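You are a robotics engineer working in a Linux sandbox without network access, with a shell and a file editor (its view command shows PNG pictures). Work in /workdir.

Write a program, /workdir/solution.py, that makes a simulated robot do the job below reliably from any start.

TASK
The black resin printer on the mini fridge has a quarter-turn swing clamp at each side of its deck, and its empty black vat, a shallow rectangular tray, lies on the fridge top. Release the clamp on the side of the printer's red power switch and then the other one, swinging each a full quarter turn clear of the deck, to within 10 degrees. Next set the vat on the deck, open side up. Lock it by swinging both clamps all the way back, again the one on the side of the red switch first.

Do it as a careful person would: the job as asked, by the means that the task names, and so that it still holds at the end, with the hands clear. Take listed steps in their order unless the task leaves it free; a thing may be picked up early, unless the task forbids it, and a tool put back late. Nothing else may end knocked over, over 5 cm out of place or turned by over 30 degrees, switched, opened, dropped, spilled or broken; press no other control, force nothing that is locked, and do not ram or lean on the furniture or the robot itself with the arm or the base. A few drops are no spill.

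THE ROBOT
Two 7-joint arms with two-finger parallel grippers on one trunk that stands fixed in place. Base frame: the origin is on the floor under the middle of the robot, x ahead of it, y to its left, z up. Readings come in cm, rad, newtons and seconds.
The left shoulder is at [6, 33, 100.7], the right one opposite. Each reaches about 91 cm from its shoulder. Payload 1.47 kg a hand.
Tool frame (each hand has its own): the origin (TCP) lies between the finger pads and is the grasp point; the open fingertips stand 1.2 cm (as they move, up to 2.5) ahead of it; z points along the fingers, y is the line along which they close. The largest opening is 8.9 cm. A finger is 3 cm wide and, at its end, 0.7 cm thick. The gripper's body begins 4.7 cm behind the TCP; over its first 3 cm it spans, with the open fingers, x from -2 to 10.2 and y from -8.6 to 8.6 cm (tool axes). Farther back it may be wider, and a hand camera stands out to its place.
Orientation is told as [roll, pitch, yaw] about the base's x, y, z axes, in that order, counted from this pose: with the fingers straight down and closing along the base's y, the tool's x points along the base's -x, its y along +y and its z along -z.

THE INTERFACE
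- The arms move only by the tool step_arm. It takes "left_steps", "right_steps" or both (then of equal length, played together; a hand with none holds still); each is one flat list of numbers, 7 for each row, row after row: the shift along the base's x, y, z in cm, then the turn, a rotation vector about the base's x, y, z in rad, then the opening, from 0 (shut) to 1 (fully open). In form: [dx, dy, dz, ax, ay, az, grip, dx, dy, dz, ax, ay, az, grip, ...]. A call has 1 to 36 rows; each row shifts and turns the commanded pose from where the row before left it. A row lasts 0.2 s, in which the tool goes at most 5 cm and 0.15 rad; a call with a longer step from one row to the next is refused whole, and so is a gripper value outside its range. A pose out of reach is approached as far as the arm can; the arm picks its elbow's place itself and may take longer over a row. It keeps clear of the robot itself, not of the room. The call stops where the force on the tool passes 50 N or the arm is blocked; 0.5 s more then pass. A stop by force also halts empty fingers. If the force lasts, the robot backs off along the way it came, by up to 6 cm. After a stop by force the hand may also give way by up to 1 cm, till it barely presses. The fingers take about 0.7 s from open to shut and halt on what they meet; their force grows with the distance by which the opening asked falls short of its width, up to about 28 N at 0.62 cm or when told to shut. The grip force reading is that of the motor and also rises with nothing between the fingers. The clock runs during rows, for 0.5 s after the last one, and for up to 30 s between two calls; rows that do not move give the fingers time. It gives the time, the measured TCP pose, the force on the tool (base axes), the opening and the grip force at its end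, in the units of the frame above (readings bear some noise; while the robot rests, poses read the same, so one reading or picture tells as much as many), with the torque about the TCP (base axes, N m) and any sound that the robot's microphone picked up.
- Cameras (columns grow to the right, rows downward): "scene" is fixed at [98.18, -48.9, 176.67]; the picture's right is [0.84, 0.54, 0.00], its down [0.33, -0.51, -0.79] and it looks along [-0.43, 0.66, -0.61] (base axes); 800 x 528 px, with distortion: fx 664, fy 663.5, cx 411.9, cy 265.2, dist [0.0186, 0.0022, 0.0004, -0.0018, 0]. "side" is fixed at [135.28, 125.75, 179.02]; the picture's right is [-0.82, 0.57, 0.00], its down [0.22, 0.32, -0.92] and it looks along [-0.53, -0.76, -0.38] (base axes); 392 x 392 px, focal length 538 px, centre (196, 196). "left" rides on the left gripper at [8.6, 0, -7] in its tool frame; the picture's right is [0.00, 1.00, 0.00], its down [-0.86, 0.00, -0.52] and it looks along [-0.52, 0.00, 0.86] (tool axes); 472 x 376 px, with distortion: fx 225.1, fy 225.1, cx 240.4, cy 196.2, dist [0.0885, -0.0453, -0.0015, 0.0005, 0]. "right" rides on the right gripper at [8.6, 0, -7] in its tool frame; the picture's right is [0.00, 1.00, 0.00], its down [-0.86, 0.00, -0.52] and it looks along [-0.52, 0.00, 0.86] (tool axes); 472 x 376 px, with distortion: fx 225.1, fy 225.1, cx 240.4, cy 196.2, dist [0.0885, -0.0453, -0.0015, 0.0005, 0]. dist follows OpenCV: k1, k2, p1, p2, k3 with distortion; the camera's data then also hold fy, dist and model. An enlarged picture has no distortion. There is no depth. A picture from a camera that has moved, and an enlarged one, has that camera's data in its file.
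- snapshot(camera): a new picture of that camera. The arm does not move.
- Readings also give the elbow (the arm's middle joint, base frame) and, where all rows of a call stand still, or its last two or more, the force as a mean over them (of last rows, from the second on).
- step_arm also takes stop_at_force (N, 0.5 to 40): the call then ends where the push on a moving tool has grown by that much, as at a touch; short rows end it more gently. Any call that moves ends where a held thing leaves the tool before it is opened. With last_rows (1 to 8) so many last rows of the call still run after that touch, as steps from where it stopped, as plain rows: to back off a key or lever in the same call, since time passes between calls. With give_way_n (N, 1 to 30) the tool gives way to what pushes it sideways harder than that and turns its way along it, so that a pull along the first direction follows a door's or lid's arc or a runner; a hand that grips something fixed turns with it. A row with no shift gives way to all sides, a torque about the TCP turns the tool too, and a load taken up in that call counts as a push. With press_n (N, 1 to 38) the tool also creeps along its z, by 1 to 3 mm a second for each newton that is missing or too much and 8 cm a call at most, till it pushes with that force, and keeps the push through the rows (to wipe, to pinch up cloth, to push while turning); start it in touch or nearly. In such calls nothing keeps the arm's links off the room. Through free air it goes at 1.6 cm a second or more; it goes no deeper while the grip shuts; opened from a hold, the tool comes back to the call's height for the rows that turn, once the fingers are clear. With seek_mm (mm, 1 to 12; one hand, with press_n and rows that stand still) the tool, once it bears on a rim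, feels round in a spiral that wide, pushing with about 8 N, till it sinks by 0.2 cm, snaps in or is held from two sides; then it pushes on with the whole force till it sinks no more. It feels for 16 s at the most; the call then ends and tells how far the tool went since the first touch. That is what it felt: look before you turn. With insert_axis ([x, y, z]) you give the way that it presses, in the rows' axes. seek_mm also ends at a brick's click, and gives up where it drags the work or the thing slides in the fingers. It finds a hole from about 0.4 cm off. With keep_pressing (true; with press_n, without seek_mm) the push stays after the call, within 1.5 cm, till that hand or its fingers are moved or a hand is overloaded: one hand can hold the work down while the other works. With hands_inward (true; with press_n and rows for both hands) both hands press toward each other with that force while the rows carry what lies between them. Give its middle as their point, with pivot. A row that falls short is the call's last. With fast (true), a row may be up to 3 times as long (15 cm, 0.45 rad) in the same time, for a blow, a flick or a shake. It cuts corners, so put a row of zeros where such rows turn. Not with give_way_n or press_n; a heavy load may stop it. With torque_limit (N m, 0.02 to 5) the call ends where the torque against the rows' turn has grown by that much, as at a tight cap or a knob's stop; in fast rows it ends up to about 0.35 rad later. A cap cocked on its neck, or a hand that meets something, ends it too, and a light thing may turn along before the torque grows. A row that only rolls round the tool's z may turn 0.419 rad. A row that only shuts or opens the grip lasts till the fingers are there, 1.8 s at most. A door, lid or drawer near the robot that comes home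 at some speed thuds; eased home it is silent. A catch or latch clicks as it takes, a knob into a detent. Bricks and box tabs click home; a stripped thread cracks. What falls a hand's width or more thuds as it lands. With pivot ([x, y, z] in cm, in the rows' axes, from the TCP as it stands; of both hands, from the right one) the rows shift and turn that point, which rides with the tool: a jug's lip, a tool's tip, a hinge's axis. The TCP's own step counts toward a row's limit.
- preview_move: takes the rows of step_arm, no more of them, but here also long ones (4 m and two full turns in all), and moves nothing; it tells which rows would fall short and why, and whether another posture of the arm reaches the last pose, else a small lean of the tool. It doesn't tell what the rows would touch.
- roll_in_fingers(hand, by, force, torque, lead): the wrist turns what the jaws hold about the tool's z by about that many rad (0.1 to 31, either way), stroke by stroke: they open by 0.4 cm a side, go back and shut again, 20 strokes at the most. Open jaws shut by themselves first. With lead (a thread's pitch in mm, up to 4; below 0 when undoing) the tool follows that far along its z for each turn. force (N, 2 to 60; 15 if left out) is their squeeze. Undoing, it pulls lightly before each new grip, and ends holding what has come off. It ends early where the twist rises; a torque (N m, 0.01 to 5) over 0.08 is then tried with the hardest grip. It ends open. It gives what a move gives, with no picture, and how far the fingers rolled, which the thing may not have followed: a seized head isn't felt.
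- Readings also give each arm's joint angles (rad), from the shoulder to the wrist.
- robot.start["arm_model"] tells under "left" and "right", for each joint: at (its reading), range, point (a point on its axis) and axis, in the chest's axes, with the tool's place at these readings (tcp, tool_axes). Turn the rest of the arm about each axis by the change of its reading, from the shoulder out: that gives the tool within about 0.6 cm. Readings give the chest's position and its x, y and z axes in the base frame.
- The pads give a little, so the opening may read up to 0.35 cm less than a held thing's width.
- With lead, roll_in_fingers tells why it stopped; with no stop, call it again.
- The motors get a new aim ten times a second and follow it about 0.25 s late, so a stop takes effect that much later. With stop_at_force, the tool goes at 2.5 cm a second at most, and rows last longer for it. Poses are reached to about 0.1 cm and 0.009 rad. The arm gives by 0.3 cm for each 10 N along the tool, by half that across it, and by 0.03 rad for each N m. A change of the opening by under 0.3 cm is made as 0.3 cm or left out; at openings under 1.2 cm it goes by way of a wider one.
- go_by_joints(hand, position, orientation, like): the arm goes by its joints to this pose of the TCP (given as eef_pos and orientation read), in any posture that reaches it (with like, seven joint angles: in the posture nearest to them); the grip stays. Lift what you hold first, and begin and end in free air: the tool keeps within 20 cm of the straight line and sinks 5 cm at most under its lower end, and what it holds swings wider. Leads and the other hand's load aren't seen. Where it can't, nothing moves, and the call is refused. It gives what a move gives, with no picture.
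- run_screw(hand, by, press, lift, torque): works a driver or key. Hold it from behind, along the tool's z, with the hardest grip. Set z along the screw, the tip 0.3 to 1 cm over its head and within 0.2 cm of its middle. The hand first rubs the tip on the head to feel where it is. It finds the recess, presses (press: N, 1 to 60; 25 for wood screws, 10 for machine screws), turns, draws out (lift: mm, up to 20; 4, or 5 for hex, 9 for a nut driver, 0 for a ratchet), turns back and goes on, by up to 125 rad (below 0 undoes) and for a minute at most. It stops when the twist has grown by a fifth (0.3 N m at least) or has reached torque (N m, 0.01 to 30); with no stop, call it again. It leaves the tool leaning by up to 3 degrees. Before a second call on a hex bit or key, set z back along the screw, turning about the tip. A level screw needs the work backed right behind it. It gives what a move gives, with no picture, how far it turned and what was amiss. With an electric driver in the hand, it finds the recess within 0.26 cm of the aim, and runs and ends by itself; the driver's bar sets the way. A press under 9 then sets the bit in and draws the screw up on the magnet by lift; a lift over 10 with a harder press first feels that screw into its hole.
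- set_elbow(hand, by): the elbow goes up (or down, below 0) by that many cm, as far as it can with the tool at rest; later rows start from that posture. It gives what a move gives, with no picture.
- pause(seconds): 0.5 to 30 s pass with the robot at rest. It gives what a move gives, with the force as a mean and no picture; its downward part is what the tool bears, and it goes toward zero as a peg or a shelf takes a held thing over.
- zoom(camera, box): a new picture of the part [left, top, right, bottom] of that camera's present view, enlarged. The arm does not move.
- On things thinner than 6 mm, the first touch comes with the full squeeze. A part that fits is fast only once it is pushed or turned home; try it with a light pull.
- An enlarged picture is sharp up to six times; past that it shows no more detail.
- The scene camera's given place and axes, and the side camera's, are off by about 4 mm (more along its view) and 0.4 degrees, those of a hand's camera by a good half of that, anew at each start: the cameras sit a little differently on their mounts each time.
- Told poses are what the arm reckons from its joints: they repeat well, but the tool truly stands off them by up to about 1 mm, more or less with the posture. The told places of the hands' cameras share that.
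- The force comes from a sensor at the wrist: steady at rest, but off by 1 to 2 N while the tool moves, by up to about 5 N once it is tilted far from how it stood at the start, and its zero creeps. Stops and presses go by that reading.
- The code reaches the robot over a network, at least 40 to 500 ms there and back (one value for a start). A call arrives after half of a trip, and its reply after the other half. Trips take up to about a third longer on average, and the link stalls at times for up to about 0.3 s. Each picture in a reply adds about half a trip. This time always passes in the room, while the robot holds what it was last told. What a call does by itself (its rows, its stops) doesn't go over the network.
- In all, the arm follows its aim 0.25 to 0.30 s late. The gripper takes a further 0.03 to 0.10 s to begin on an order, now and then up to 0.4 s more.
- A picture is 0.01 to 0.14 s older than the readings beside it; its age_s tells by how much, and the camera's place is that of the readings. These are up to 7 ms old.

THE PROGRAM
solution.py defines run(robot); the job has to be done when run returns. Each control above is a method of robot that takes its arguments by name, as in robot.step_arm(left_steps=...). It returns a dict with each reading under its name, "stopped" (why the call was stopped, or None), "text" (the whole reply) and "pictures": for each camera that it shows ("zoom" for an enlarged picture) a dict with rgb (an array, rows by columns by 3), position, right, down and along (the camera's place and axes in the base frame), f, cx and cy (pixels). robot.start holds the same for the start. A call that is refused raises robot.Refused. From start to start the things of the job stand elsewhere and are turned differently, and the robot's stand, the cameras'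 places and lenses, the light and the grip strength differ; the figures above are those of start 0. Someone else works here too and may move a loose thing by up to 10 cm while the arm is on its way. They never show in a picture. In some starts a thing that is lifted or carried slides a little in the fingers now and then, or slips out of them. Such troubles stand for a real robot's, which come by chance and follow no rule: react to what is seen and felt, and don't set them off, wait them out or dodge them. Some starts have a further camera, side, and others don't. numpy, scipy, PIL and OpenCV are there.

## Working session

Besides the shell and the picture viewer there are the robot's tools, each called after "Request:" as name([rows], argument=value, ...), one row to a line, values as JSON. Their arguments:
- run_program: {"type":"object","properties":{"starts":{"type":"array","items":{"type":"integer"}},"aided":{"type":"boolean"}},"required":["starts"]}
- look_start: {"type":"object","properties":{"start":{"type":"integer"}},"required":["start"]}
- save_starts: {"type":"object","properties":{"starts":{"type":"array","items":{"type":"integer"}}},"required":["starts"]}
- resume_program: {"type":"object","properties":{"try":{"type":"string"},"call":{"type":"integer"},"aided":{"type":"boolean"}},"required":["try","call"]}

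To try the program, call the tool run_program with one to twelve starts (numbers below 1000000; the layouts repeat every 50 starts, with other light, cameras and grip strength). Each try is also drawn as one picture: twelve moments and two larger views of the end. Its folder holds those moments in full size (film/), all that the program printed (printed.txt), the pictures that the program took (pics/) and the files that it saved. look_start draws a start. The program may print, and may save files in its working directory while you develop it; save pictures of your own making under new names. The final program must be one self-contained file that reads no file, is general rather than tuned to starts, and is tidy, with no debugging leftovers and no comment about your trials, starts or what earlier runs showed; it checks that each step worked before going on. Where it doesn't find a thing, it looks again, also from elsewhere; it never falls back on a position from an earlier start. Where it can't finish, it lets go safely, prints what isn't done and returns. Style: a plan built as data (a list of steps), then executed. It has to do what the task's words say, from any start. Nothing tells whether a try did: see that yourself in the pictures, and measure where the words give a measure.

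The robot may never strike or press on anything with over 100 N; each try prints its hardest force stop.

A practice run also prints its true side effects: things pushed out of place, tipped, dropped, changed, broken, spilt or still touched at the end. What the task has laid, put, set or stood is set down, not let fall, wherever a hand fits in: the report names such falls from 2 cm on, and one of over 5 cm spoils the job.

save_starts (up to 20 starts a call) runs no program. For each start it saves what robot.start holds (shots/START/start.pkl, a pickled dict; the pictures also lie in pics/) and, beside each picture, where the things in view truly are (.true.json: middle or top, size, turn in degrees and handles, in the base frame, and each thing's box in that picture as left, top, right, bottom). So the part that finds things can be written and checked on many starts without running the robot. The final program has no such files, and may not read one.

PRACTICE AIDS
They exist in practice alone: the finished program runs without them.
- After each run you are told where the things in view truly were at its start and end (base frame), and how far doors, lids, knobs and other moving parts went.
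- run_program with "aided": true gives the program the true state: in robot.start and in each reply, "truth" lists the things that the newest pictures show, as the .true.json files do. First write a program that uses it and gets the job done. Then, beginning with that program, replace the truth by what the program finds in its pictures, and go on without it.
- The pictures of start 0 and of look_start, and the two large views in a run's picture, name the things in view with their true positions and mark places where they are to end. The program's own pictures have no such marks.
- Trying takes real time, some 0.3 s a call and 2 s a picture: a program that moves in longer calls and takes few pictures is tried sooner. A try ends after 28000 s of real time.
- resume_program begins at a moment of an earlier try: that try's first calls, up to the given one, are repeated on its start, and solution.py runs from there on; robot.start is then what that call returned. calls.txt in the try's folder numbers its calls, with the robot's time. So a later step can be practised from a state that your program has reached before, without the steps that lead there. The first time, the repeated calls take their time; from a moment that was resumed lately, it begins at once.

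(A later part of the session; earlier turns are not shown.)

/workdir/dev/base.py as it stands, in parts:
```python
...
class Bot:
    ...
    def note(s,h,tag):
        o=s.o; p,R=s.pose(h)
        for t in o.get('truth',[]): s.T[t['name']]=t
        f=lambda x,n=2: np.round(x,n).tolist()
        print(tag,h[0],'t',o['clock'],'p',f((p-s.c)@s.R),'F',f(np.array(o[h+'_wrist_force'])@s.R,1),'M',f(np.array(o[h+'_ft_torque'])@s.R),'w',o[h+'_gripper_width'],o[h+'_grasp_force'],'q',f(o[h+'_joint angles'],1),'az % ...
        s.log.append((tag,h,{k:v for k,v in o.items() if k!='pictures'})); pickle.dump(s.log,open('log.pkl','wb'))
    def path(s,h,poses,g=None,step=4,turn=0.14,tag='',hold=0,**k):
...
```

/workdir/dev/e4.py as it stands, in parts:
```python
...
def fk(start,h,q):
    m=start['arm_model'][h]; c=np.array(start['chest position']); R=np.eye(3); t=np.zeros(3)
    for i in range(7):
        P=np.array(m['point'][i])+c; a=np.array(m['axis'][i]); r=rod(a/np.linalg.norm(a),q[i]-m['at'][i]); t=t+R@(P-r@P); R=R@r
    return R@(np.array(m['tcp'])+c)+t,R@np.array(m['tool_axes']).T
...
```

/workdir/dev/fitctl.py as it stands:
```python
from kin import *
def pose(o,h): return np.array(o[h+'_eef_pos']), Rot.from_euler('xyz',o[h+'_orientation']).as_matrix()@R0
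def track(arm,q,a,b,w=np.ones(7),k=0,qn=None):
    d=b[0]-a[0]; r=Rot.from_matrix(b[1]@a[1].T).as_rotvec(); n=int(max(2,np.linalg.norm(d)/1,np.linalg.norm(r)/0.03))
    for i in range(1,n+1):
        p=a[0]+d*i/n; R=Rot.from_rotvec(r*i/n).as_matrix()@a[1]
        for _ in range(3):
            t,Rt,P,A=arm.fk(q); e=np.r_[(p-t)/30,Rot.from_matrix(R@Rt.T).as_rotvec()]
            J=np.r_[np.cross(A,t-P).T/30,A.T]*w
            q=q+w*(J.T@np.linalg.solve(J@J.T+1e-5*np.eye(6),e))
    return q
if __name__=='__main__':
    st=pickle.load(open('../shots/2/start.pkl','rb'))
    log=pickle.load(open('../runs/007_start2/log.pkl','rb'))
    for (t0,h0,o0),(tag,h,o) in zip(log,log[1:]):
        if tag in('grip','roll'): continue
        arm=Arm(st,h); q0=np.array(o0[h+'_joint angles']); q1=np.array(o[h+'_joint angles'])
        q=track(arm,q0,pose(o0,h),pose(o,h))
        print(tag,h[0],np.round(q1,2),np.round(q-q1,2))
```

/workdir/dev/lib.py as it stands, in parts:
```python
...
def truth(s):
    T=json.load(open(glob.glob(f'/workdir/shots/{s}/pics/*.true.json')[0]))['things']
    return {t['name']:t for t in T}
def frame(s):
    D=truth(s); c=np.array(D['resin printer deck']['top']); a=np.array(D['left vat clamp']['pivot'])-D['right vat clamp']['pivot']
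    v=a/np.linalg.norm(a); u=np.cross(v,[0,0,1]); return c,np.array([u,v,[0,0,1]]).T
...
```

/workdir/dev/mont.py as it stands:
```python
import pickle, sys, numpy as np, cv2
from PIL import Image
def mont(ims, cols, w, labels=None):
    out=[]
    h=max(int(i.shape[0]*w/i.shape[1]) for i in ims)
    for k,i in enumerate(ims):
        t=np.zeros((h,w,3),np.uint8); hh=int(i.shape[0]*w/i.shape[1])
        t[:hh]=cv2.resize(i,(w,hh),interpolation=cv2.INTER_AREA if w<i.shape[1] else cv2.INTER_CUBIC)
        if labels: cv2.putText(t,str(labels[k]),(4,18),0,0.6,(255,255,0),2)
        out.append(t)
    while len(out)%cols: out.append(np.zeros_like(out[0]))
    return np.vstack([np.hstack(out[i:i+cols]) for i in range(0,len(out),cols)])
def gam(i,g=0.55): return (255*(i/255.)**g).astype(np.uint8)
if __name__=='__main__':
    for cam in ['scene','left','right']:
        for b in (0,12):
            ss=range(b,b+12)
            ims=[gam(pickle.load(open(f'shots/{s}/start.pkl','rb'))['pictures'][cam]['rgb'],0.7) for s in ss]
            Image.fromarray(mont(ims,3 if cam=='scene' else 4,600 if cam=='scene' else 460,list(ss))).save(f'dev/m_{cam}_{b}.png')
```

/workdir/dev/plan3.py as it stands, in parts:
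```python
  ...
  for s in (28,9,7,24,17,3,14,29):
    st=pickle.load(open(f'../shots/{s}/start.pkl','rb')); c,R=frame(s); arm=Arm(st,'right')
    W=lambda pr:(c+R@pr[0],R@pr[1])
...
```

View /workdir/dev/a.png

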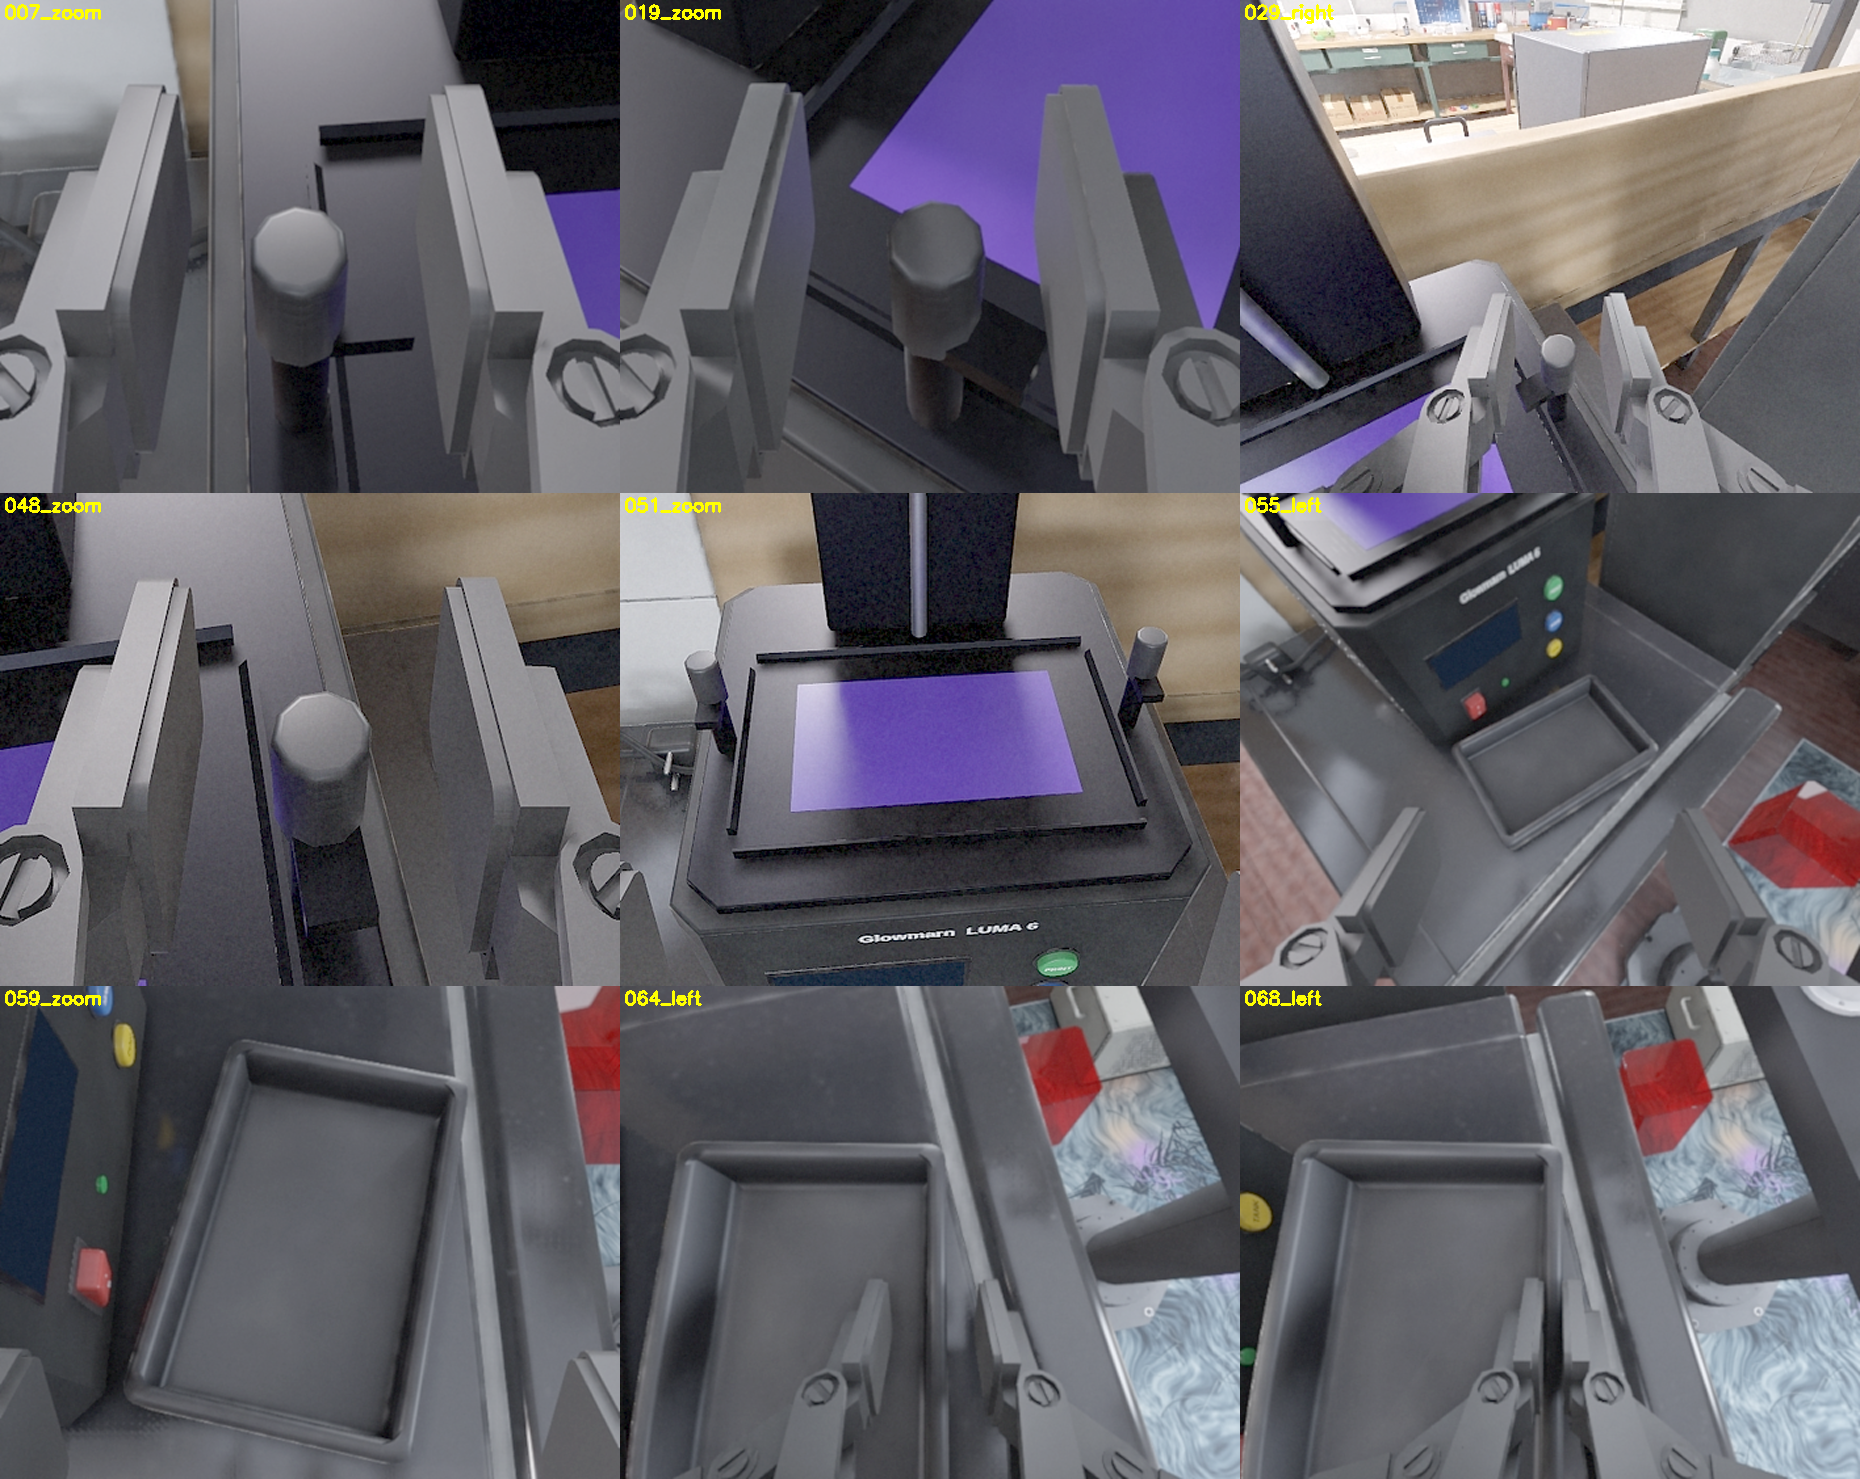

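View /workdir/runs/007_start2/film.png

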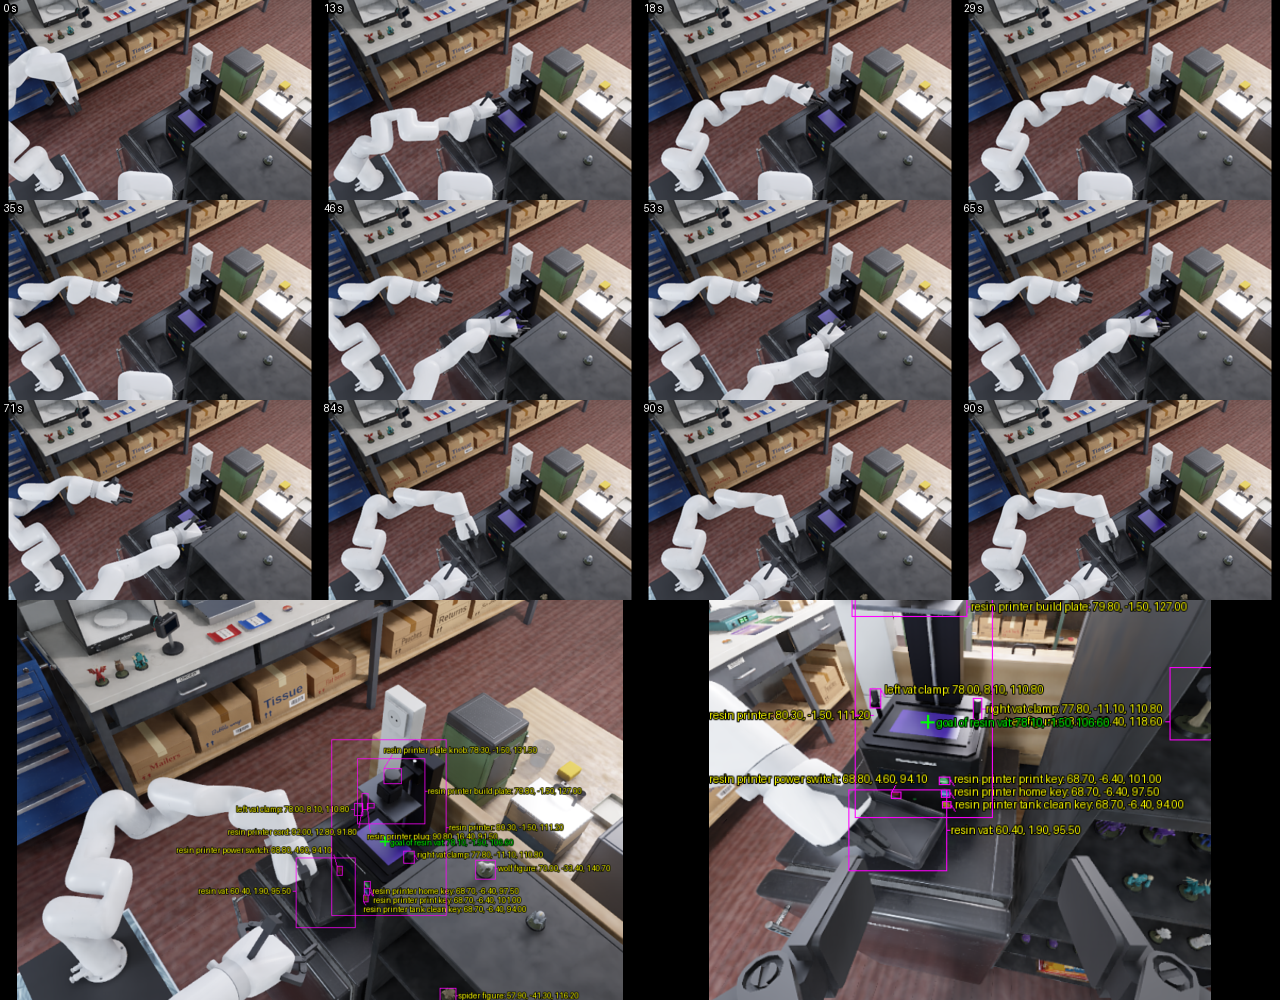

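```bash
cd /workdir; python3 - <<'E'
import pickle,numpy as np,json
from scipy.spatial.transform import Rotation as Rot
R0=np.diag([-1.,1,-1])
for s in range(0,30,3):
    st=pickle.load(open(f'shots/{s}/start.pkl','rb'))
    for h in('left',):
        p=st['pictures'][h]; R=Rot.from_euler('xyz',st[h+'_orientation']).as_matrix()@R0
        print(s,h,np.round((np.array(p['position'])-st[h+'_eef_pos'])@R,2),np.round(np.array(p['along'])@R,3),p['f'],p['cx'],p['cy'],p['rgb'].shape,st['pictures']['scene']['rgb'].shape,st['pictures']['scene']['f'],st['chest axes'][0],list(st['pictures']))
from PIL import Image
for f in('007','051','059'): print(Image.open(f'runs/007_start2/pics/{f}_zoom.png').size,open(f'runs/007_start2/pics/{f}_zoom.json').read().replace('\n',' ')[:600])
import scipy,cv2; print(scipy.__version__,cv2.__version__,np.__version__)
E
cat dev/plan3.py | head -20
```

```text
0 left [ 8.6   0.03 -6.95] [-0.517 -0.001  0.856] 225.1 240.4 196.2 (376, 472, 3) (528, 800, 3) 664.0 [1.0, 0.0, 0.0] ['scene', 'right', 'left', 'side']
3 left [ 8.61  0.01 -6.89] [-0.517  0.     0.856] 225.1 240.4 196.2 (376, 472, 3) (528, 800, 3) 672.4 [1.0, 0.0, 0.0] ['scene', 'right', 'left', 'side']
6 left [ 8.62  0.01 -6.95] [-0.516 -0.001  0.857] 225.1 240.4 196.2 (376, 472, 3) (528, 800, 3) 667.9 [1.0, 0.0, 0.0] ['scene', 'right', 'left', 'side']
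9 left [ 8.6   0.   -6.91] [-0.517  0.001  0.856] 225.1 240.4 196.2 (376, 472, 3) (528, 800, 3) 697.2 [1.0, 0.0, 0.0] ['scene', 'right', 'left', 'side']
12 left [ 8.6  -0.   -6.93] [-0.515 -0.     0.857] 225.1 240.4 196.2 (376, 472, 3) (528, 800, 3) 689.1 [1.0, 0.0, 0.0] ['scene', 'right', 'left', 'side']
15 left [ 8.63  0.05 -6.91] [-0.517  0.001  0.856] 225.1 240.4 196.2 (376, 472, 3) (528, 800, 3) 599.8 [1.0, 0.0, 0.0] ['scene', 'right', 'left', 'side']
18 left [ 8.62  0.01 -6.89] [-0.517  0.     0.856] 225.1 240.4 196.2 (376, 472, 3) (528, 800, 3) 557.8 [1.0, 0.0, 0.0] ['scene', 'right', 'left', 'side']
21 left [ 8.61  0.01 -6.92] [-0.517 -0.002  0.856] 225.1 240.4 196.2 (376, 472, 3) (528, 800, 3) 708.2 [1.0, 0.0, 0.0] ['scene', 'right', 'left', 'side']
24 left [ 8.63 -0.01 -6.91] [-0.518 -0.001  0.856] 225.1 240.4 196.2 (376, 472, 3) (528, 800, 3) 577.4 [1.0, 0.0, 0.0] ['scene', 'right', 'left', 'side']
27 left [ 8.65  0.05 -6.92] [-0.516 -0.001  0.856] 225.1 240.4 196.2 (376, 472, 3) (528, 800, 3) 708.2 [1.0, 0.0, 0.0] ['scene', 'right', 'left', 'side']
(472, 376) {"position": [72.33, 8.61, 122.12], "right": [-0.0991, -0.995, 0.0003], "down": [-0.6681, 0.0663, -0.7412], "along": [0.7375, -0.0737, -0.6714], "f": 620.2, "cx": 237.2, "cy": -10.5, "age_s": 0.025}
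(472, 376) {"position": [55.61, 0.58, 132.02], "right": [-0.0956, -0.9954, 0.001], "down": [-0.7397, 0.0703, -0.6692], "along": [0.6661, -0.0647, -0.743], "f": 534.8, "cx": 236.9, "cy": 179.0, "age_s": 0.037}
(472, 376) {"position": [60.37, 11.55, 117.82], "right": [-0.9999, 0.0158, -0.0042], "down": [0.0162, 0.9372, -0.3483], "along": [-0.0016, -0.3484, -0.9374], "f": 487.1, "cx": 236.9, "cy": 184.0, "age_s": 0.032}
1.16.1 4.12.0 2.3.5
from kin import *
from fitctl import track
def knobpose(side,az,L=79,z=5.7,back=0.8): return np.array([0,9.6*side,z])-back*rot('z',az)[:,0],top(L,az)
def null_step(arm,q,p,R,d,prev=None):
    t,Rt,P,A=arm.fk(q); J=np.r_[np.cross(A,t-P).T/30,A.T]; n=np.linalg.svd(J)[2][-1]
    if prev is not None and n@prev<0: n=-n
    q,ok=arm.ik(p,R,q+d*n,10,margin=-10); return q,n
def swivel(arm,q):
    t,Rt,P,A=arm.fk(q); a=P[4]-P[1]; a/=np.linalg.norm(a); e=P[3]-P[1]; e-=a*(e@a); up=np.array([0,0,1.])-a*a[2]; up/=np.linalg.norm(up)
    return np.degrees(np.arctan2(e@np.cross(up,a),e@up))   # + = elbow to the left
if __name__=='__main__':
  for s in (28,9,7,24,17,3,14,29):
    st=pickle.load(open(f'../shots/{s}/start.pkl','rb')); c,R=frame(s); arm=Arm(st,'right')
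    W=lambda pr:(c+R@pr[0],R@pr[1])
    mid=W(knobpose(-1,-15)); d=mid[0]-arm.P[0]
    q0,ok=arm.ik(*mid,[np.arctan2(d[1],d[0]),0.5,0,1.8,0,-0.4,-0.3],80)
    out=[]
    for sg in(1,-1):
        q=q0.copy(); n=np.array([0,0,sg,0,0,0,0.])
        for k in range(5):
```

```bash
mkdir -p /workdir/src; cd /workdir/src
cat > a_head.py <<'E'
"""Release the resin printer's two swing clamps, set the vat on the deck and lock the clamps again.

Lengths are in cm, angles in degrees (joint angles in rad), and poses are 4 x 4 matrices.
Printer frame: origin in the middle of the deck's screen, x toward the column, y to the left, z up.
Vat frame: origin in the middle of its underside, y along its length, z up.
"""
import cv2
import numpy as np
from scipy.ndimage import gaussian_filter, map_coordinates
from scipy.optimize import least_squares
from scipy.sparse.csgraph import dijkstra
from scipy.spatial.transform import Rotation

# The printer and the vat.
SCREEN = (4.0, 6.45)             # half sizes
CLAMP_OFFSET = 9.6               # from the middle of the deck to a clamp's pivot
KNOB_WIDTH = 1.35
VAT = (5.7, 8.6, 3.0)            # half width, half length, height
VAT_WALL = 0.8
FRIDGE_TOP = -16.6               # the level of the printer's feet
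LEFT, RIGHT = 1, -1
LOCKED, RELEASED = 0.0, 90.0

# Boxes that the arms keep out of, as lowest and highest corners in the printer frame.
SOLID = np.array([
    [[-9.8, -11.5, -17], [13, 11.5, 0.2]],           # the printer's body
    [[-31, -23, -110], [20, 26, FRIDGE_TOP]],        # the fridge
    [[-25.2, -130, -110], [2, -23.3, 32.6]],         # the shelf beside it
    [[15, -130, -110], [60, 130, 35]],               # what stands behind it
])
SUPERSTRUCTURE = np.array([[[-5.7, -10.4, 0], [13, 10.4, 6]], [[-4.2, -6.8, 0], [13, 6.8, 27]]])
FRIDGE_LOAD = np.array([[[-31, -23, -17], [0, 26, -13]]])

# The robot's trunk and the space that its arms stay in, in the base frame.
TRUNK = np.array([[[-4, -4, 0], [4, 4, 200]], [[-16, -46, 0], [16, 46, 74]]])
WORKSPACE = np.array([[-25, -78, 76], [110, 78, 185]])

# The hand as balls (x, y, z, radius) in the tool frame; the last two are its wrist.
HAND_BALLS = np.array([
    [0, 4.5, -0.5, 2.5], [0, -4.5, -0.5, 2.5], [0, 0, 0, 2.5], [0, 5.5, -5, 3], [0, -5.5, -5, 3],
    [0, 2.3, -8.5, 3.8], [0, -2.3, -8.5, 3.8], [0, 2, -13.5, 4.4], [0, -2, -13.5, 4.4],
    [-3.3, 0, -10.2, 3.3], [9.3, 0, -8.5, 2.6], [5, 0, -12, 3.3], [0, 0, -19, 4.2], [0, 0, -24.7, 4.6]])
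JOINT_WINDOW = np.array([[-2.9, 2.9], [-1.85, 1.9], [-2.9, 2.9], [0.68, 2.9], [-2.9, 2.9], [-1.35, 2.35],
                         [-2.9, 2.9]])
FULL_OPENING = 8.9
FINGERS_DOWN = np.diag([-1.0, 1, -1, 1])


class Unfinished(Exception):
    """A step of the job could not be done."""


# ---------------------------------------------------------------- poses

def shift(x=0.0, y=0.0, z=0.0):
    pose = np.eye(4)
    pose[:3, 3] = x, y, z
    return pose


def turn(axes, angles):
    pose = np.eye(4)
    pose[:3, :3] = Rotation.from_euler(axes, angles, degrees=True).as_matrix()
    return pose


def nudge(change):
    """The pose for a shift (cm) and a rotation vector (rad)."""
    pose = shift(*change[:3])
    pose[:3, :3] = Rotation.from_rotvec(change[3:6]).as_matrix()
    return pose


def place(pose, points):
    return np.asarray(points, float) @ pose[:3, :3].T + pose[:3, 3]


def invert(pose):
    return np.linalg.inv(pose)


def heading(pose):
    return np.degrees(np.arctan2(pose[1, 0], pose[0, 0]))


def tilt(pose):
    return np.degrees(np.arccos(np.clip(pose[2, 2], -1, 1)))


def step_between(a, b):
    """The shift and the rotation vector, in base axes, that lead from pose a to pose b."""
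    return np.r_[b[:3, 3] - a[:3, 3], Rotation.from_matrix(b[:3, :3] @ a[:3, :3].T).as_rotvec()]


def subdivide(poses, stride, swing):
    """The straight way through the poses, in steps of at most stride cm and swing rad."""
    way = [poses[0]]
    for a, b in zip(poses, poses[1:]):
        step = step_between(a, b)
        count = int(np.ceil(max(np.linalg.norm(step[:3]) / stride, np.linalg.norm(step[3:]) / swing, 1)))
        for part in np.arange(1, count + 1) / count:
            pose = nudge(step * part) @ a
            pose[:3, 3] = a[:3, 3] + step[:3] * part
            way.append(pose)
    return way


def pointing(lean, azimuth):
    """The tool with its camera on top and its fingers leaning from straight down toward the azimuth."""
    return turn("z", azimuth) @ turn("y", -lean) @ turn("z", 180) @ FINGERS_DOWN


E
cat > b_motion.py <<'E'
# ---------------------------------------------------------------- arms

def box_gaps(points, boxes):
    """Each point's distance from the nearest box; below zero inside one."""
    out = np.maximum(boxes[:, 0] - points[..., None, :], points[..., None, :] - boxes[:, 1])
    return (np.linalg.norm(np.maximum(out, 0), axis=-1) + np.minimum(out.max(-1), 0)).min(-1)


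def ball_gaps(centres, radii, other_centres, other_radii):
    apart = np.linalg.norm(centres[:, :, None] - other_centres[:, None], axis=-1)
    return (apart - radii[:, None] - other_radii).min((1, 2))


class Chain:
    """The kinematics of one arm, for many postures at once."""

    def __init__(self, start, name):
        model = start["arm_model"][name]
        chest = shift(*start["chest position"])
        chest[:3, :3] = np.transpose(start["chest axes"])
        self.zero = np.array(model["at"])
        self.points = place(chest, model["point"])
        self.axes = np.array(model["axis"]) @ chest[:3, :3].T
        self.axes /= np.linalg.norm(self.axes, axis=1, keepdims=True)
        self.cross = np.cross(np.eye(3), self.axes[:, None])
        tool = shift(*model["tcp"])
        tool[:3, :3] = Rotation.from_matrix(np.transpose(model["tool_axes"])).as_matrix()
        self.tool = chest @ tool

    def forward(self, postures):
        """The tool poses, and a point on each joint's axis and that axis."""
        link = np.tile(np.eye(4), (len(postures), 1, 1))
        points, axes = np.empty((2, len(postures), 7, 3))
        for joint, angle in enumerate((postures - self.zero).T[:, :, None, None]):
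            axes[:, joint] = link[:, :3, :3] @ self.axes[joint]
            points[:, joint] = link[:, :3, :3] @ self.points[joint] + link[:, :3, 3]
            cross = self.cross[joint]
            link[:, :3, :3] = link[:, :3, :3] @ (np.eye(3) + np.sin(angle) * cross
                                                 + (1 - np.cos(angle)) * (cross @ cross))
            link[:, :3, 3] = points[:, joint] - link[:, :3, :3] @ self.points[joint]
        return link @ self.tool, points, axes

    def approach(self, postures, pose, damping):
        """One least-motion step toward the pose, and how far off the postures were."""
        tools, points, axes = self.forward(postures)
        twist = Rotation.from_matrix(pose[:3, :3] @ tools[:, :3, :3].transpose(0, 2, 1)).as_rotvec()
        error = np.c_[(pose[:3, 3] - tools[:, :3, 3]) / 30, twist]
        effect = np.concatenate([np.cross(axes, tools[:, None, :3, 3] - points) / 30, axes], axis=2)
        gram = effect.transpose(0, 2, 1) @ effect + damping * np.eye(6)
        step = (effect @ np.linalg.solve(gram, error[..., None]))[..., 0]
        step /= np.maximum(1, np.abs(step).max(1, keepdims=True) / 0.4)
        return postures + step, np.abs(error).max(1)

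    def solutions(self, pose, seeds):
        postures = seeds
        for _ in range(40):
            postures, miss = self.approach(np.clip(postures, *JOINT_WINDOW.T), pose, 1e-3)
        return postures[miss < 1e-3]

    def balls(self, postures):
        """Centres and radii of balls that cover the arm and, last, the hand."""
        tools, points, axes = self.forward(postures)
        shoulder, elbow, wrist = points[:, 1], points[:, 3], points[:, 4]
        crook = wrist + axes[:, 4] * ((elbow - wrist) * axes[:, 4]).sum(1, keepdims=True)
        links = [(shoulder - [0, 0, 22], shoulder, 3, 6.5), (shoulder, elbow, 5, 6.5),
                 (elbow - 6 * axes[:, 3], elbow + 6 * axes[:, 3], 2, 5.5), (crook, wrist, 8, 5.5),
                 (wrist - 5 * axes[:, 5], wrist + 5 * axes[:, 5], 2, 4.5)]
        centres = [np.linspace(a, b, count, axis=1) for a, b, count, _ in links]
        centres.append(HAND_BALLS[:, :3] @ tools[:, :3, :3].transpose(0, 2, 1) + tools[:, None, :3, 3])
        radii = [np.full(count, radius) for _, _, count, radius in links] + [HAND_BALLS[:, 3]]
        return np.concatenate(centres, axis=1), np.concatenate(radii)


class Planner:
    """Finds postures and ways for one arm that keep it off the room, the printer and the robot."""

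    MARGIN = 2.5

    def __init__(self, chain, printer, other_arm, chance):
        self.chain, self.to_printer, self.other_arm, self.chance = chain, invert(printer), other_arm, chance

    def room(self, postures, at_work):
        """The least gap for each posture. A hand at work may come close to the printer and the vat."""
        centres, radii = self.chain.balls(postures)
        hand = len(radii) - len(HAND_BALLS)
        local = place(self.to_printer, centres)
        solid = box_gaps(local, SOLID) - radii
        loose = box_gaps(local, np.r_[SUPERSTRUCTURE, FRIDGE_LOAD]) - radii
        if at_work:
            solid[:, hand:-2] += self.MARGIN
            loose[:, hand:-2] = np.inf
        trunk = box_gaps(centres[:, 3:], TRUNK) - radii[3:]
        bounds = np.minimum(centres - WORKSPACE[0], WORKSPACE[1] - centres).min(2) - radii
        return np.min([solid.min(1), loose.min(1), trunk.min(1), bounds[:, 3:].min(1),
                       ball_gaps(centres, radii, *self.other_arm),
                       ball_gaps(centres[:, hand - 3:], radii[hand - 3:], centres[:, :7], radii[:7])], axis=0)

    @staticmethod
    def slack(postures):
        return np.minimum(postures - JOINT_WINDOW[:, 0], JOINT_WINDOW[:, 1] - postures).min(1)

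    def rehearse(self, postures, poses):
        """What it costs to follow the poses from each posture, as the arm would; infinite where it fails."""
        alive = np.arange(len(postures))
        effort, room, slack = np.zeros(len(alive)), np.full(len(alive), 8.0), np.full(len(alive), 0.35)
        for pose in subdivide(poses, 3.0, 0.08):
            if not len(alive):
                break
            before = postures
            for _ in range(3):
                postures, miss = self.chain.approach(postures, pose, 1e-4)
            jump = np.abs(postures - before).max(1)
            effort[alive] += 4 * jump ** 2
            room[alive] = np.minimum(room[alive], self.room(postures, at_work=True))
            slack[alive] = np.minimum(slack[alive], self.slack(postures))
            fine = (miss < 3e-3) & (jump < 0.4) & (room[alive] > self.MARGIN) & (slack[alive] > 0)
            alive, postures = alive[fine], postures[fine]
        cost = np.full(len(effort), np.inf)
        cost[alive] = (effort + 0.6 * (8 - room) + 10 * (0.35 - slack))[alive]
        return cost

    def best_posture(self, now, poses):
        """The posture at the first pose from which the rest is best followed, and its cost."""
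        seeds = np.r_[[now], now + self.chance.normal(0, 0.8, (60, 7)),
                      self.chance.uniform(*JOINT_WINDOW.T, (240, 7))]
        postures = self.chain.solutions(poses[0], seeds)
        if len(postures):
            postures = postures[self.room(postures, at_work=False) > self.MARGIN]
        if not len(postures):
            return None, np.inf
        cost = self.rehearse(postures, poses) + 0.35 * np.linalg.norm(postures - now, axis=1)
        return postures[cost.argmin()], cost.min()

    def way(self, now, goal, refused):
        """Postures that lead to the goal by straight moves of the joints, or None."""
        ends = np.array([now, goal])
        needed = np.minimum(self.room(ends, at_work=False) - 0.5, 5.0)

        def free(a, b):
            postures = np.linspace(a, b, int(np.abs(b - a).max() / 0.05) + 2)
            from_ends = np.linalg.norm(postures[:, None] - ends, axis=2)
            if any(np.linalg.norm(postures - bad, axis=1).min() < 0.3 for bad in refused):
                return False
            return (self.room(postures, at_work=False) > np.minimum((needed + 3 * from_ends).min(1), 5)).all()

        for spread in (0.4, 0.8, 1.5):
            parts = self.chance.choice([0, 0.25, 0.5, 0.75, 1], (300, 1))
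            nodes = np.clip(now + parts * (goal - now) + self.chance.normal(0, spread, (300, 7)), *JOINT_WINDOW.T)
            nodes = np.r_[ends, nodes[self.room(nodes, at_work=False) > 7][:120]]
            lengths = np.linalg.norm(nodes[:, None] - nodes, axis=2) + 0.2
            checked = set()
            for _ in range(400):
                distances, previous = dijkstra(lengths, indices=1, return_predecessors=True)
                if np.isinf(distances[0]):
                    break
                route = [0]
                while route[-1] != 1:
                    route.append(previous[route[-1]])
                for a, b in zip(route, route[1:]):
                    if (a, b) not in checked and not free(nodes[a], nodes[b]):
                        lengths[a, b] = lengths[b, a] = np.inf
                        break
                    checked.add((a, b))
                else:
                    return nodes[route]
        return None


class Link:
    """The robot together with its newest readings."""

    def __init__(self, robot):
        self.robot, self.readings = robot, robot.start

    def call(self, control, **arguments):
        self.readings = getattr(self.robot, control)(**arguments)
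        return self.readings


class Hand:
    """One arm with its gripper; it remembers the pose that it was last told."""

    def __init__(self, link, name):
        self.link, self.name = link, name
        self.chain = Chain(link.readings, name)
        self.home = self.posture
        self.aim = self.pose
        self.opening = min(self.width, FULL_OPENING)
        self.mount = invert(self.pose) @ View(link.readings["pictures"][name]).pose
        self.camera_error = np.zeros(6)

    def read(self, what):
        return np.array(self.link.readings[f"{self.name}_{what}"])

    @property
    def posture(self):
        return self.read("joint angles")

    @property
    def width(self):
        return float(self.read("gripper_width"))

    @property
    def pose(self):
        return shift(*self.read("eef_pos")) @ turn("xyz", np.degrees(self.read("orientation"))) @ FINGERS_DOWN

    def rows(self, poses, stride):
        way = subdivide([self.aim] + list(poses), stride, 0.1)
        return [np.r_[step_between(a, b), self.opening / FULL_OPENING] for a, b in zip(way, way[1:])]

    def move(self, poses, stride=3.0, settle=2, **options):
        """Go straight through the poses; tells whether the tool got there without a stop."""
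        rows = self.rows(poses, stride) + self.rows([self.aim], stride) * settle
        for first in range(0, len(rows), 36):
            steps = {f"{self.name}_steps": np.ravel(rows[first:first + 36]).tolist()}
            reply = self.link.call("step_arm", **steps, **options)
            if reply["stopped"] or "out of reach" in reply["text"]:
                self.aim = self.pose
                return False
        self.aim = poses[-1]
        return True

    def grip(self, opening):
        self.opening = opening
        self.move([self.aim])
        return self.width

    def hop(self, posture):
        pose = self.chain.forward(posture[None])[0][0]
        angles = Rotation.from_matrix((pose @ FINGERS_DOWN)[:3, :3]).as_euler("xyz")
        reply = self.link.call("go_by_joints", hand=self.name, position=pose[:3, 3].tolist(),
                               orientation=angles.tolist(), like=posture.tolist())
        self.aim = self.pose if reply["stopped"] else pose
        return not reply["stopped"] and np.abs(self.posture - posture).max() < 0.3

    def travel(self, goal, planner):
        """Go to the posture in short hops of the joints."""
        refused = []
        for _ in range(6):
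            way = planner.way(self.posture, goal, refused)
            if way is None:
                return False
            hops = [hop for a, b in zip(way, way[1:])
                    for hop in np.linspace(a, b, int(np.abs(b - a).max() / 0.5) + 2)[1:]]
            for hop in hops:
                try:
                    if not self.hop(hop):
                        break
                except self.link.robot.Refused:
                    refused.append(hop)
                    break
            else:
                return True
        return False

    def looking(self, target, distance, pitch, azimuth):
        """The tool pose from which the hand's camera looks at the target."""
        camera = shift(*target) @ turn("z", azimuth) @ turn("y", 90 + pitch) @ turn("z", -90) @ shift(z=-distance)
        return camera @ invert(self.mount)

    def picture(self, box=None):
        if box is None:
            picture = self.link.call("snapshot", camera=self.name)["pictures"][self.name]
        else:
            picture = self.link.call("zoom", camera=self.name, box=[int(side) for side in box])["pictures"]["zoom"]
        return View(picture, self.camera_error)


E
cat > c_view.py <<'E'
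# ---------------------------------------------------------------- pictures

class View:
    """A picture with its camera; error is how the camera sits off its told pose."""

    def __init__(self, picture, error=np.zeros(6)):
        self.rgb = np.asarray(picture["rgb"], np.float32)
        self.told = shift(*picture["position"])
        axes = np.transpose([picture["right"], picture["down"], picture["along"]])
        self.told[:3, :3] = Rotation.from_matrix(axes).as_matrix()
        self.pose = self.told @ nudge(error)
        self.focal = np.array([picture["f"], picture.get("fy", picture["f"])])
        self.centre = np.array([picture["cx"], picture["cy"]])
        self.lens = np.array(picture.get("dist", np.zeros(5)), float)
        self.size = np.array(self.rgb.shape[1::-1])

    def project(self, points, pose=None):
        local = place(invert(self.pose if pose is None else pose), points)
        x, y = np.moveaxis(local[..., :2] / np.maximum(local[..., 2:], 1e-3), -1, 0)
        k1, k2, p1, p2, k3 = self.lens
        r = np.minimum(x * x + y * y, 2.2)
        scale = 1 + r * (k1 + r * (k2 + r * k3))
        bent = [x * scale + 2 * p1 * x * y + p2 * (r + 2 * x * x), y * scale + 2 * p2 * x * y + p1 * (r + 2 * y * y)]
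        return np.stack(bent, -1) * self.focal + self.centre


E
cat > ../dev/plantest.py <<'E'
import sys,time; sys.path.insert(0,'/workdir/dev')
import lib,pickle
exec(''.join(open('/workdir/src/'+f).read() for f in('a_head.py','b_motion.py','c_view.py')))
class Fake:
    def __init__(s,st): s.start=st
def knob(side,A,back=0.8,z=5.7): return shift(0,CLAMP_OFFSET*side,z)@turn('z',-side*A)@shift(-back)@pointing(79,0)
def grasp(phi): return shift(-5.3,0,3.6)@pointing(phi,-90)
def tipped(x,z,psi): return shift(x,0,z)@turn('y',-psi)@shift(5.7)
for s in map(int,sys.argv[1:]):
    st=pickle.load(open(f'/workdir/shots/{s}/start.pkl','rb')); c,R=lib.frame(s); P=shift(*c); P[:3,:3]=R
    link=Link(Fake(st)); H={h:Hand(link,h) for h in('left','right')}; rng=np.random.default_rng(0)
    PL={h:Planner(H[h].chain,P,H[o].chain.balls(H[o].posture[None]),rng) for h,o in(('left','right'),('right','left'))}
    t=time.time(); out=[]
    print(s,np.round(c,0),'yaw %.0f'%heading(P),'home room',[PL[h].room(H[h].posture[None],False).round(1).item() for h in H])
    for side,h,opts in((1,'left',[(5,62),(18,75),(-10,47),(30,70)]),(-1,'left',[(-32,7),(-32,-3),(-32,-9)]),(-1,'right',[(-32,7),(-32,-3),(-32,-9)])):
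        o=[]
        for a,b in opts:
            ch=[knob(side,a,14,8),knob(side,a,4.5),knob(side,a)]+[knob(side,x) for x in np.linspace(a,b,4)[1:]]+[knob(side,b,4.5),knob(side,b,14,8)]
            q,cost=PL[h].best_posture(H[h].posture,[P@x for x in ch]); o.append('%.1f'%cost)
        out.append(f'{side}{h[0]} '+','.join(o))
    V=lib.truth(s)['resin vat']; vc=place(invert(P),V['centre'])-[0,0,1.5]; ya=(V['yaw']-heading(P))%180-90; vat=shift(*vc)@turn('z',ya)
    o=[]
    for phi,psi in((47,4),(47,8),(47,12),(42,4),(53,4)):
        G=grasp(phi)
        ch=[shift(z=9)@vat@G,vat@G,shift(z=3)@vat@G,shift(-18,0,-10)@G,tipped(-23.5,1.3,12)@G,tipped(-5.7,1.3,12)@G,tipped(-5.7,0,12)@G,tipped(-5.7,0,psi)@G,tipped(-5.7,0,12)@G,tipped(-7,3,12)@G,tipped(-16,4,12)@G]
        q,cost=PL['left'].best_posture(H['left'].posture,[P@x for x in ch]); o.append('%.1f'%cost)
    print('   ',out,'vat',o,'%.0fs'%(time.time()-t),flush=True)
E
cd ../dev; export OMP_NUM_THREADS=1; python3 plantest.py 0 1 2 3 4 5 6 7 8 9 10 11 12 13 14 > r1.txt 2>&1 & python3 plantest.py 15 16 17 18 19 20 21 22 23 24 25 26 27 28 29 > r2.txt 2>&1; wait; cat r1.txt r2.txt
```

```text
0 [ 75.   7. 107.] yaw -1 home room [16.5, 4.2]
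    ['1l 5.5,4.7,5.4,3.7', '-1l inf,inf,inf', '-1r inf,inf,inf'] vat ['5.2', '4.9', '4.8', 'inf', '5.2'] 5s
1 [ 66.   1. 107.] yaw 0 home room [16.5, 1.9]
    ['1l 5.2,4.9,5.1,4.0', '-1l inf,inf,inf', '-1r inf,inf,inf'] vat ['4.9', '4.8', '4.8', 'inf', '5.0'] 5s
2 [ 78.  -2. 107.] yaw -1 home room [17.6, 3.1]
    ['1l 5.0,5.1,6.8,3.7', '-1l inf,inf,inf', '-1r inf,inf,inf'] vat ['inf', '7.8', '6.4', 'inf', '8.7'] 5s
3 [ 64.   2. 107.] yaw 2 home room [16.3, 0.5]
    ['1l 5.8,5.5,5.2,3.8', '-1l inf,inf,inf', '-1r inf,inf,inf'] vat ['4.5', '4.4', '4.4', 'inf', '4.5'] 5s
4 [ 75.   4. 107.] yaw 1 home room [3.2, 4.2]
    ['1l 5.2,5.2,4.9,4.4', '-1l inf,inf,inf', '-1r inf,inf,inf'] vat ['5.5', '5.4', '5.3', 'inf', '5.5'] 5s
5 [ 69.   1. 107.] yaw -2 home room [13.1, 12.2]
    ['1l 5.4,4.7,5.3,3.8', '-1l inf,inf,inf', '-1r inf,inf,inf'] vat ['4.6', '4.6', '4.5', 'inf', '4.6'] 6s
6 [ 64.   4. 107.] yaw 4 home room [14.8, 2.5]
    ['1l 6.0,6.0,5.4,4.1', '-1l inf,inf,inf', '-1r inf,inf,inf'] vat ['4.9', '4.9', '4.8', 'inf', '5.2'] 6s
7 [ 74.  -6. 107.] yaw 39 home room [4.1, 15.1]
    ['1l 5.0,4.3,inf,3.8', '-1l inf,inf,inf', '-1r inf,inf,inf'] vat ['4.7', '4.7', '4.8', 'inf', '4.8'] 4s
8 [ 63.   4. 107.] yaw 6 home room [17.6, 1.9]
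    ['1l 5.9,6.1,5.1,4.2', '-1l inf,inf,inf', '-1r inf,inf,inf'] vat ['4.7', '4.7', '4.6', 'inf', '4.8'] 5s
9 [ 77.  -5. 107.] yaw 2 home room [3.2, 4.2]
    ['1l 5.4,5.0,4.6,4.4', '-1l inf,inf,inf', '-1r inf,inf,inf'] vat ['8.9', '6.8', '5.8', 'inf', '7.1'] 4s
10 [ 72.  -1. 107.] yaw 4 home room [16.4, 4.2]
    ['1l 5.4,5.4,5.6,4.0', '-1l inf,inf,inf', '-1r inf,inf,inf'] vat ['5.1', '5.0', '5.0', 'inf', '5.1'] 5s
11 [ 66.   6. 107.] yaw 42 home room [4.8, 15.6]
    ['1l 5.1,4.3,5.0,4.0', '-1l inf,inf,inf', '-1r inf,inf,inf'] vat ['5.3', '5.3', '5.2', 'inf', '5.9'] 4s
12 [ 68.  12. 107.] yaw 6 home room [15.4, 8.4]
    ['1l 5.7,4.9,5.3,3.8', '-1l inf,inf,inf', '-1r inf,inf,inf'] vat ['4.5', '4.4', '4.4', 'inf', '4.5'] 5s
13 [ 68.   5. 107.] yaw 3 home room [14.6, 4.1]
    ['1l 5.4,5.0,5.5,3.9', '-1l inf,inf,inf', '-1r inf,inf,inf'] vat ['4.7', '4.6', '4.6', 'inf', '4.8'] 6s
14 [ 64.  13. 107.] yaw 7 home room [15.4, 4.6]
    ['1l 6.9,5.1,5.3,4.0', '-1l inf,inf,inf', '-1r inf,inf,inf'] vat ['5.6', '5.6', '5.6', 'inf', '6.1'] 5s
15 [ 66.  10. 107.] yaw 6 home room [14.4, 5.9]
    ['1l 6.6,5.8,5.3,3.9', '-1l inf,inf,inf', '-1r inf,inf,inf'] vat ['4.6', '4.6', '4.6', 'inf', '4.7'] 5s
16 [ 69.   2. 107.] yaw -1 home room [16.5, 4.1]
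    ['1l 5.7,4.7,5.3,3.9', '-1l inf,inf,inf', '-1r inf,inf,inf'] vat ['4.6', '4.6', '4.5', 'inf', '4.6'] 5s
17 [ 62.  10. 107.] yaw 5 home room [15.0, 1.1]
    ['1l 7.0,5.2,5.5,4.4', '-1l inf,inf,inf', '-1r inf,inf,inf'] vat ['7.4', '7.3', '7.3', 'inf', '7.7'] 5s
18 [ 72.   0. 107.] yaw -5 home room [14.4, 4.5]
    ['1l 5.2,5.0,5.7,3.7', '-1l inf,inf,inf', '-1r inf,inf,inf'] vat ['4.8', '4.7', '4.7', 'inf', '4.8'] 3s
19 [ 63.   5. 107.] yaw -1 home room [15.1, -2.1]
    ['1l 6.5,4.7,5.5,3.8', '-1l inf,inf,inf', '-1r inf,inf,inf'] vat ['4.6', '4.5', '4.5', 'inf', '4.6'] 3s
20 [ 65.  10. 107.] yaw 4 home room [15.8, 3.1]
    ['1l 6.6,4.9,5.3,3.8', '-1l inf,inf,inf', '-1r inf,inf,inf'] vat ['4.5', '4.4', '4.4', 'inf', '4.5'] 4s
21 [ 76.   3. 107.] yaw 0 home room [14.9, 4.2]
    ['1l 5.1,5.1,5.8,3.7', '-1l inf,inf,inf', '-1r inf,inf,inf'] vat ['5.5', '4.8', '4.7', 'inf', '4.9'] 3s
22 [ 72.  -0. 107.] yaw 41 home room [16.4, 15.0]
    ['1l 6.1,5.2,5.3,4.3', '-1l inf,inf,inf', '-1r inf,inf,inf'] vat ['5.1', '5.0', '5.0', 'inf', '5.2'] 3s
23 [ 71.   5. 107.] yaw 1 home room [4.8, 6.8]
    ['1l 5.2,5.3,4.8,4.4', '-1l inf,inf,inf', '-1r inf,inf,inf'] vat ['5.4', '5.3', '5.3', 'inf', '5.4'] 3s
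24 [ 67.   4. 107.] yaw 42 home room [5.7, 4.2]
    ['1l 5.5,4.9,5.4,4.2', '-1l inf,inf,inf', '-1r inf,inf,inf'] vat ['5.3', '5.4', '5.4', 'inf', '5.7'] 3s
25 [ 67.   4. 107.] yaw 3 home room [3.1, 4.0]
    ['1l 5.1,5.5,4.6,4.6', '-1l inf,inf,inf', '-1r inf,inf,inf'] vat ['5.2', '5.1', '5.1', 'inf', '5.2'] 3s
26 [ 76.  -0. 107.] yaw 0 home room [3.3, 4.2]
    ['1l 5.1,5.2,4.8,4.4', '-1l inf,inf,inf', '-1r inf,inf,inf'] vat ['6.1', '5.5', '5.4', 'inf', '5.6'] 3s
27 [ 66.   6. 107.] yaw 3 home room [16.5, 3.9]
    ['1l 5.2,5.7,5.1,4.1', '-1l inf,inf,inf', '-1r inf,inf,inf'] vat ['4.6', '4.6', '4.6', 'inf', '4.7'] 4s
28 [ 79.  -1. 107.] yaw 2 home room [16.9, 14.2]
    ['1l 5.2,5.3,6.4,3.9', '-1l inf,inf,inf', '-1r inf,inf,inf'] vat ['inf', '7.8', '6.5', 'inf', '8.6'] 4s
29 [ 65.   1. 107.] yaw -4 home room [14.0, -2.3]
    ['1l 5.6,5.4,5.6,3.8', '-1l inf,inf,inf', '-1r inf,inf,inf'] vat ['4.7', '4.6', '4.6', 'inf', '4.8'] 4s
```

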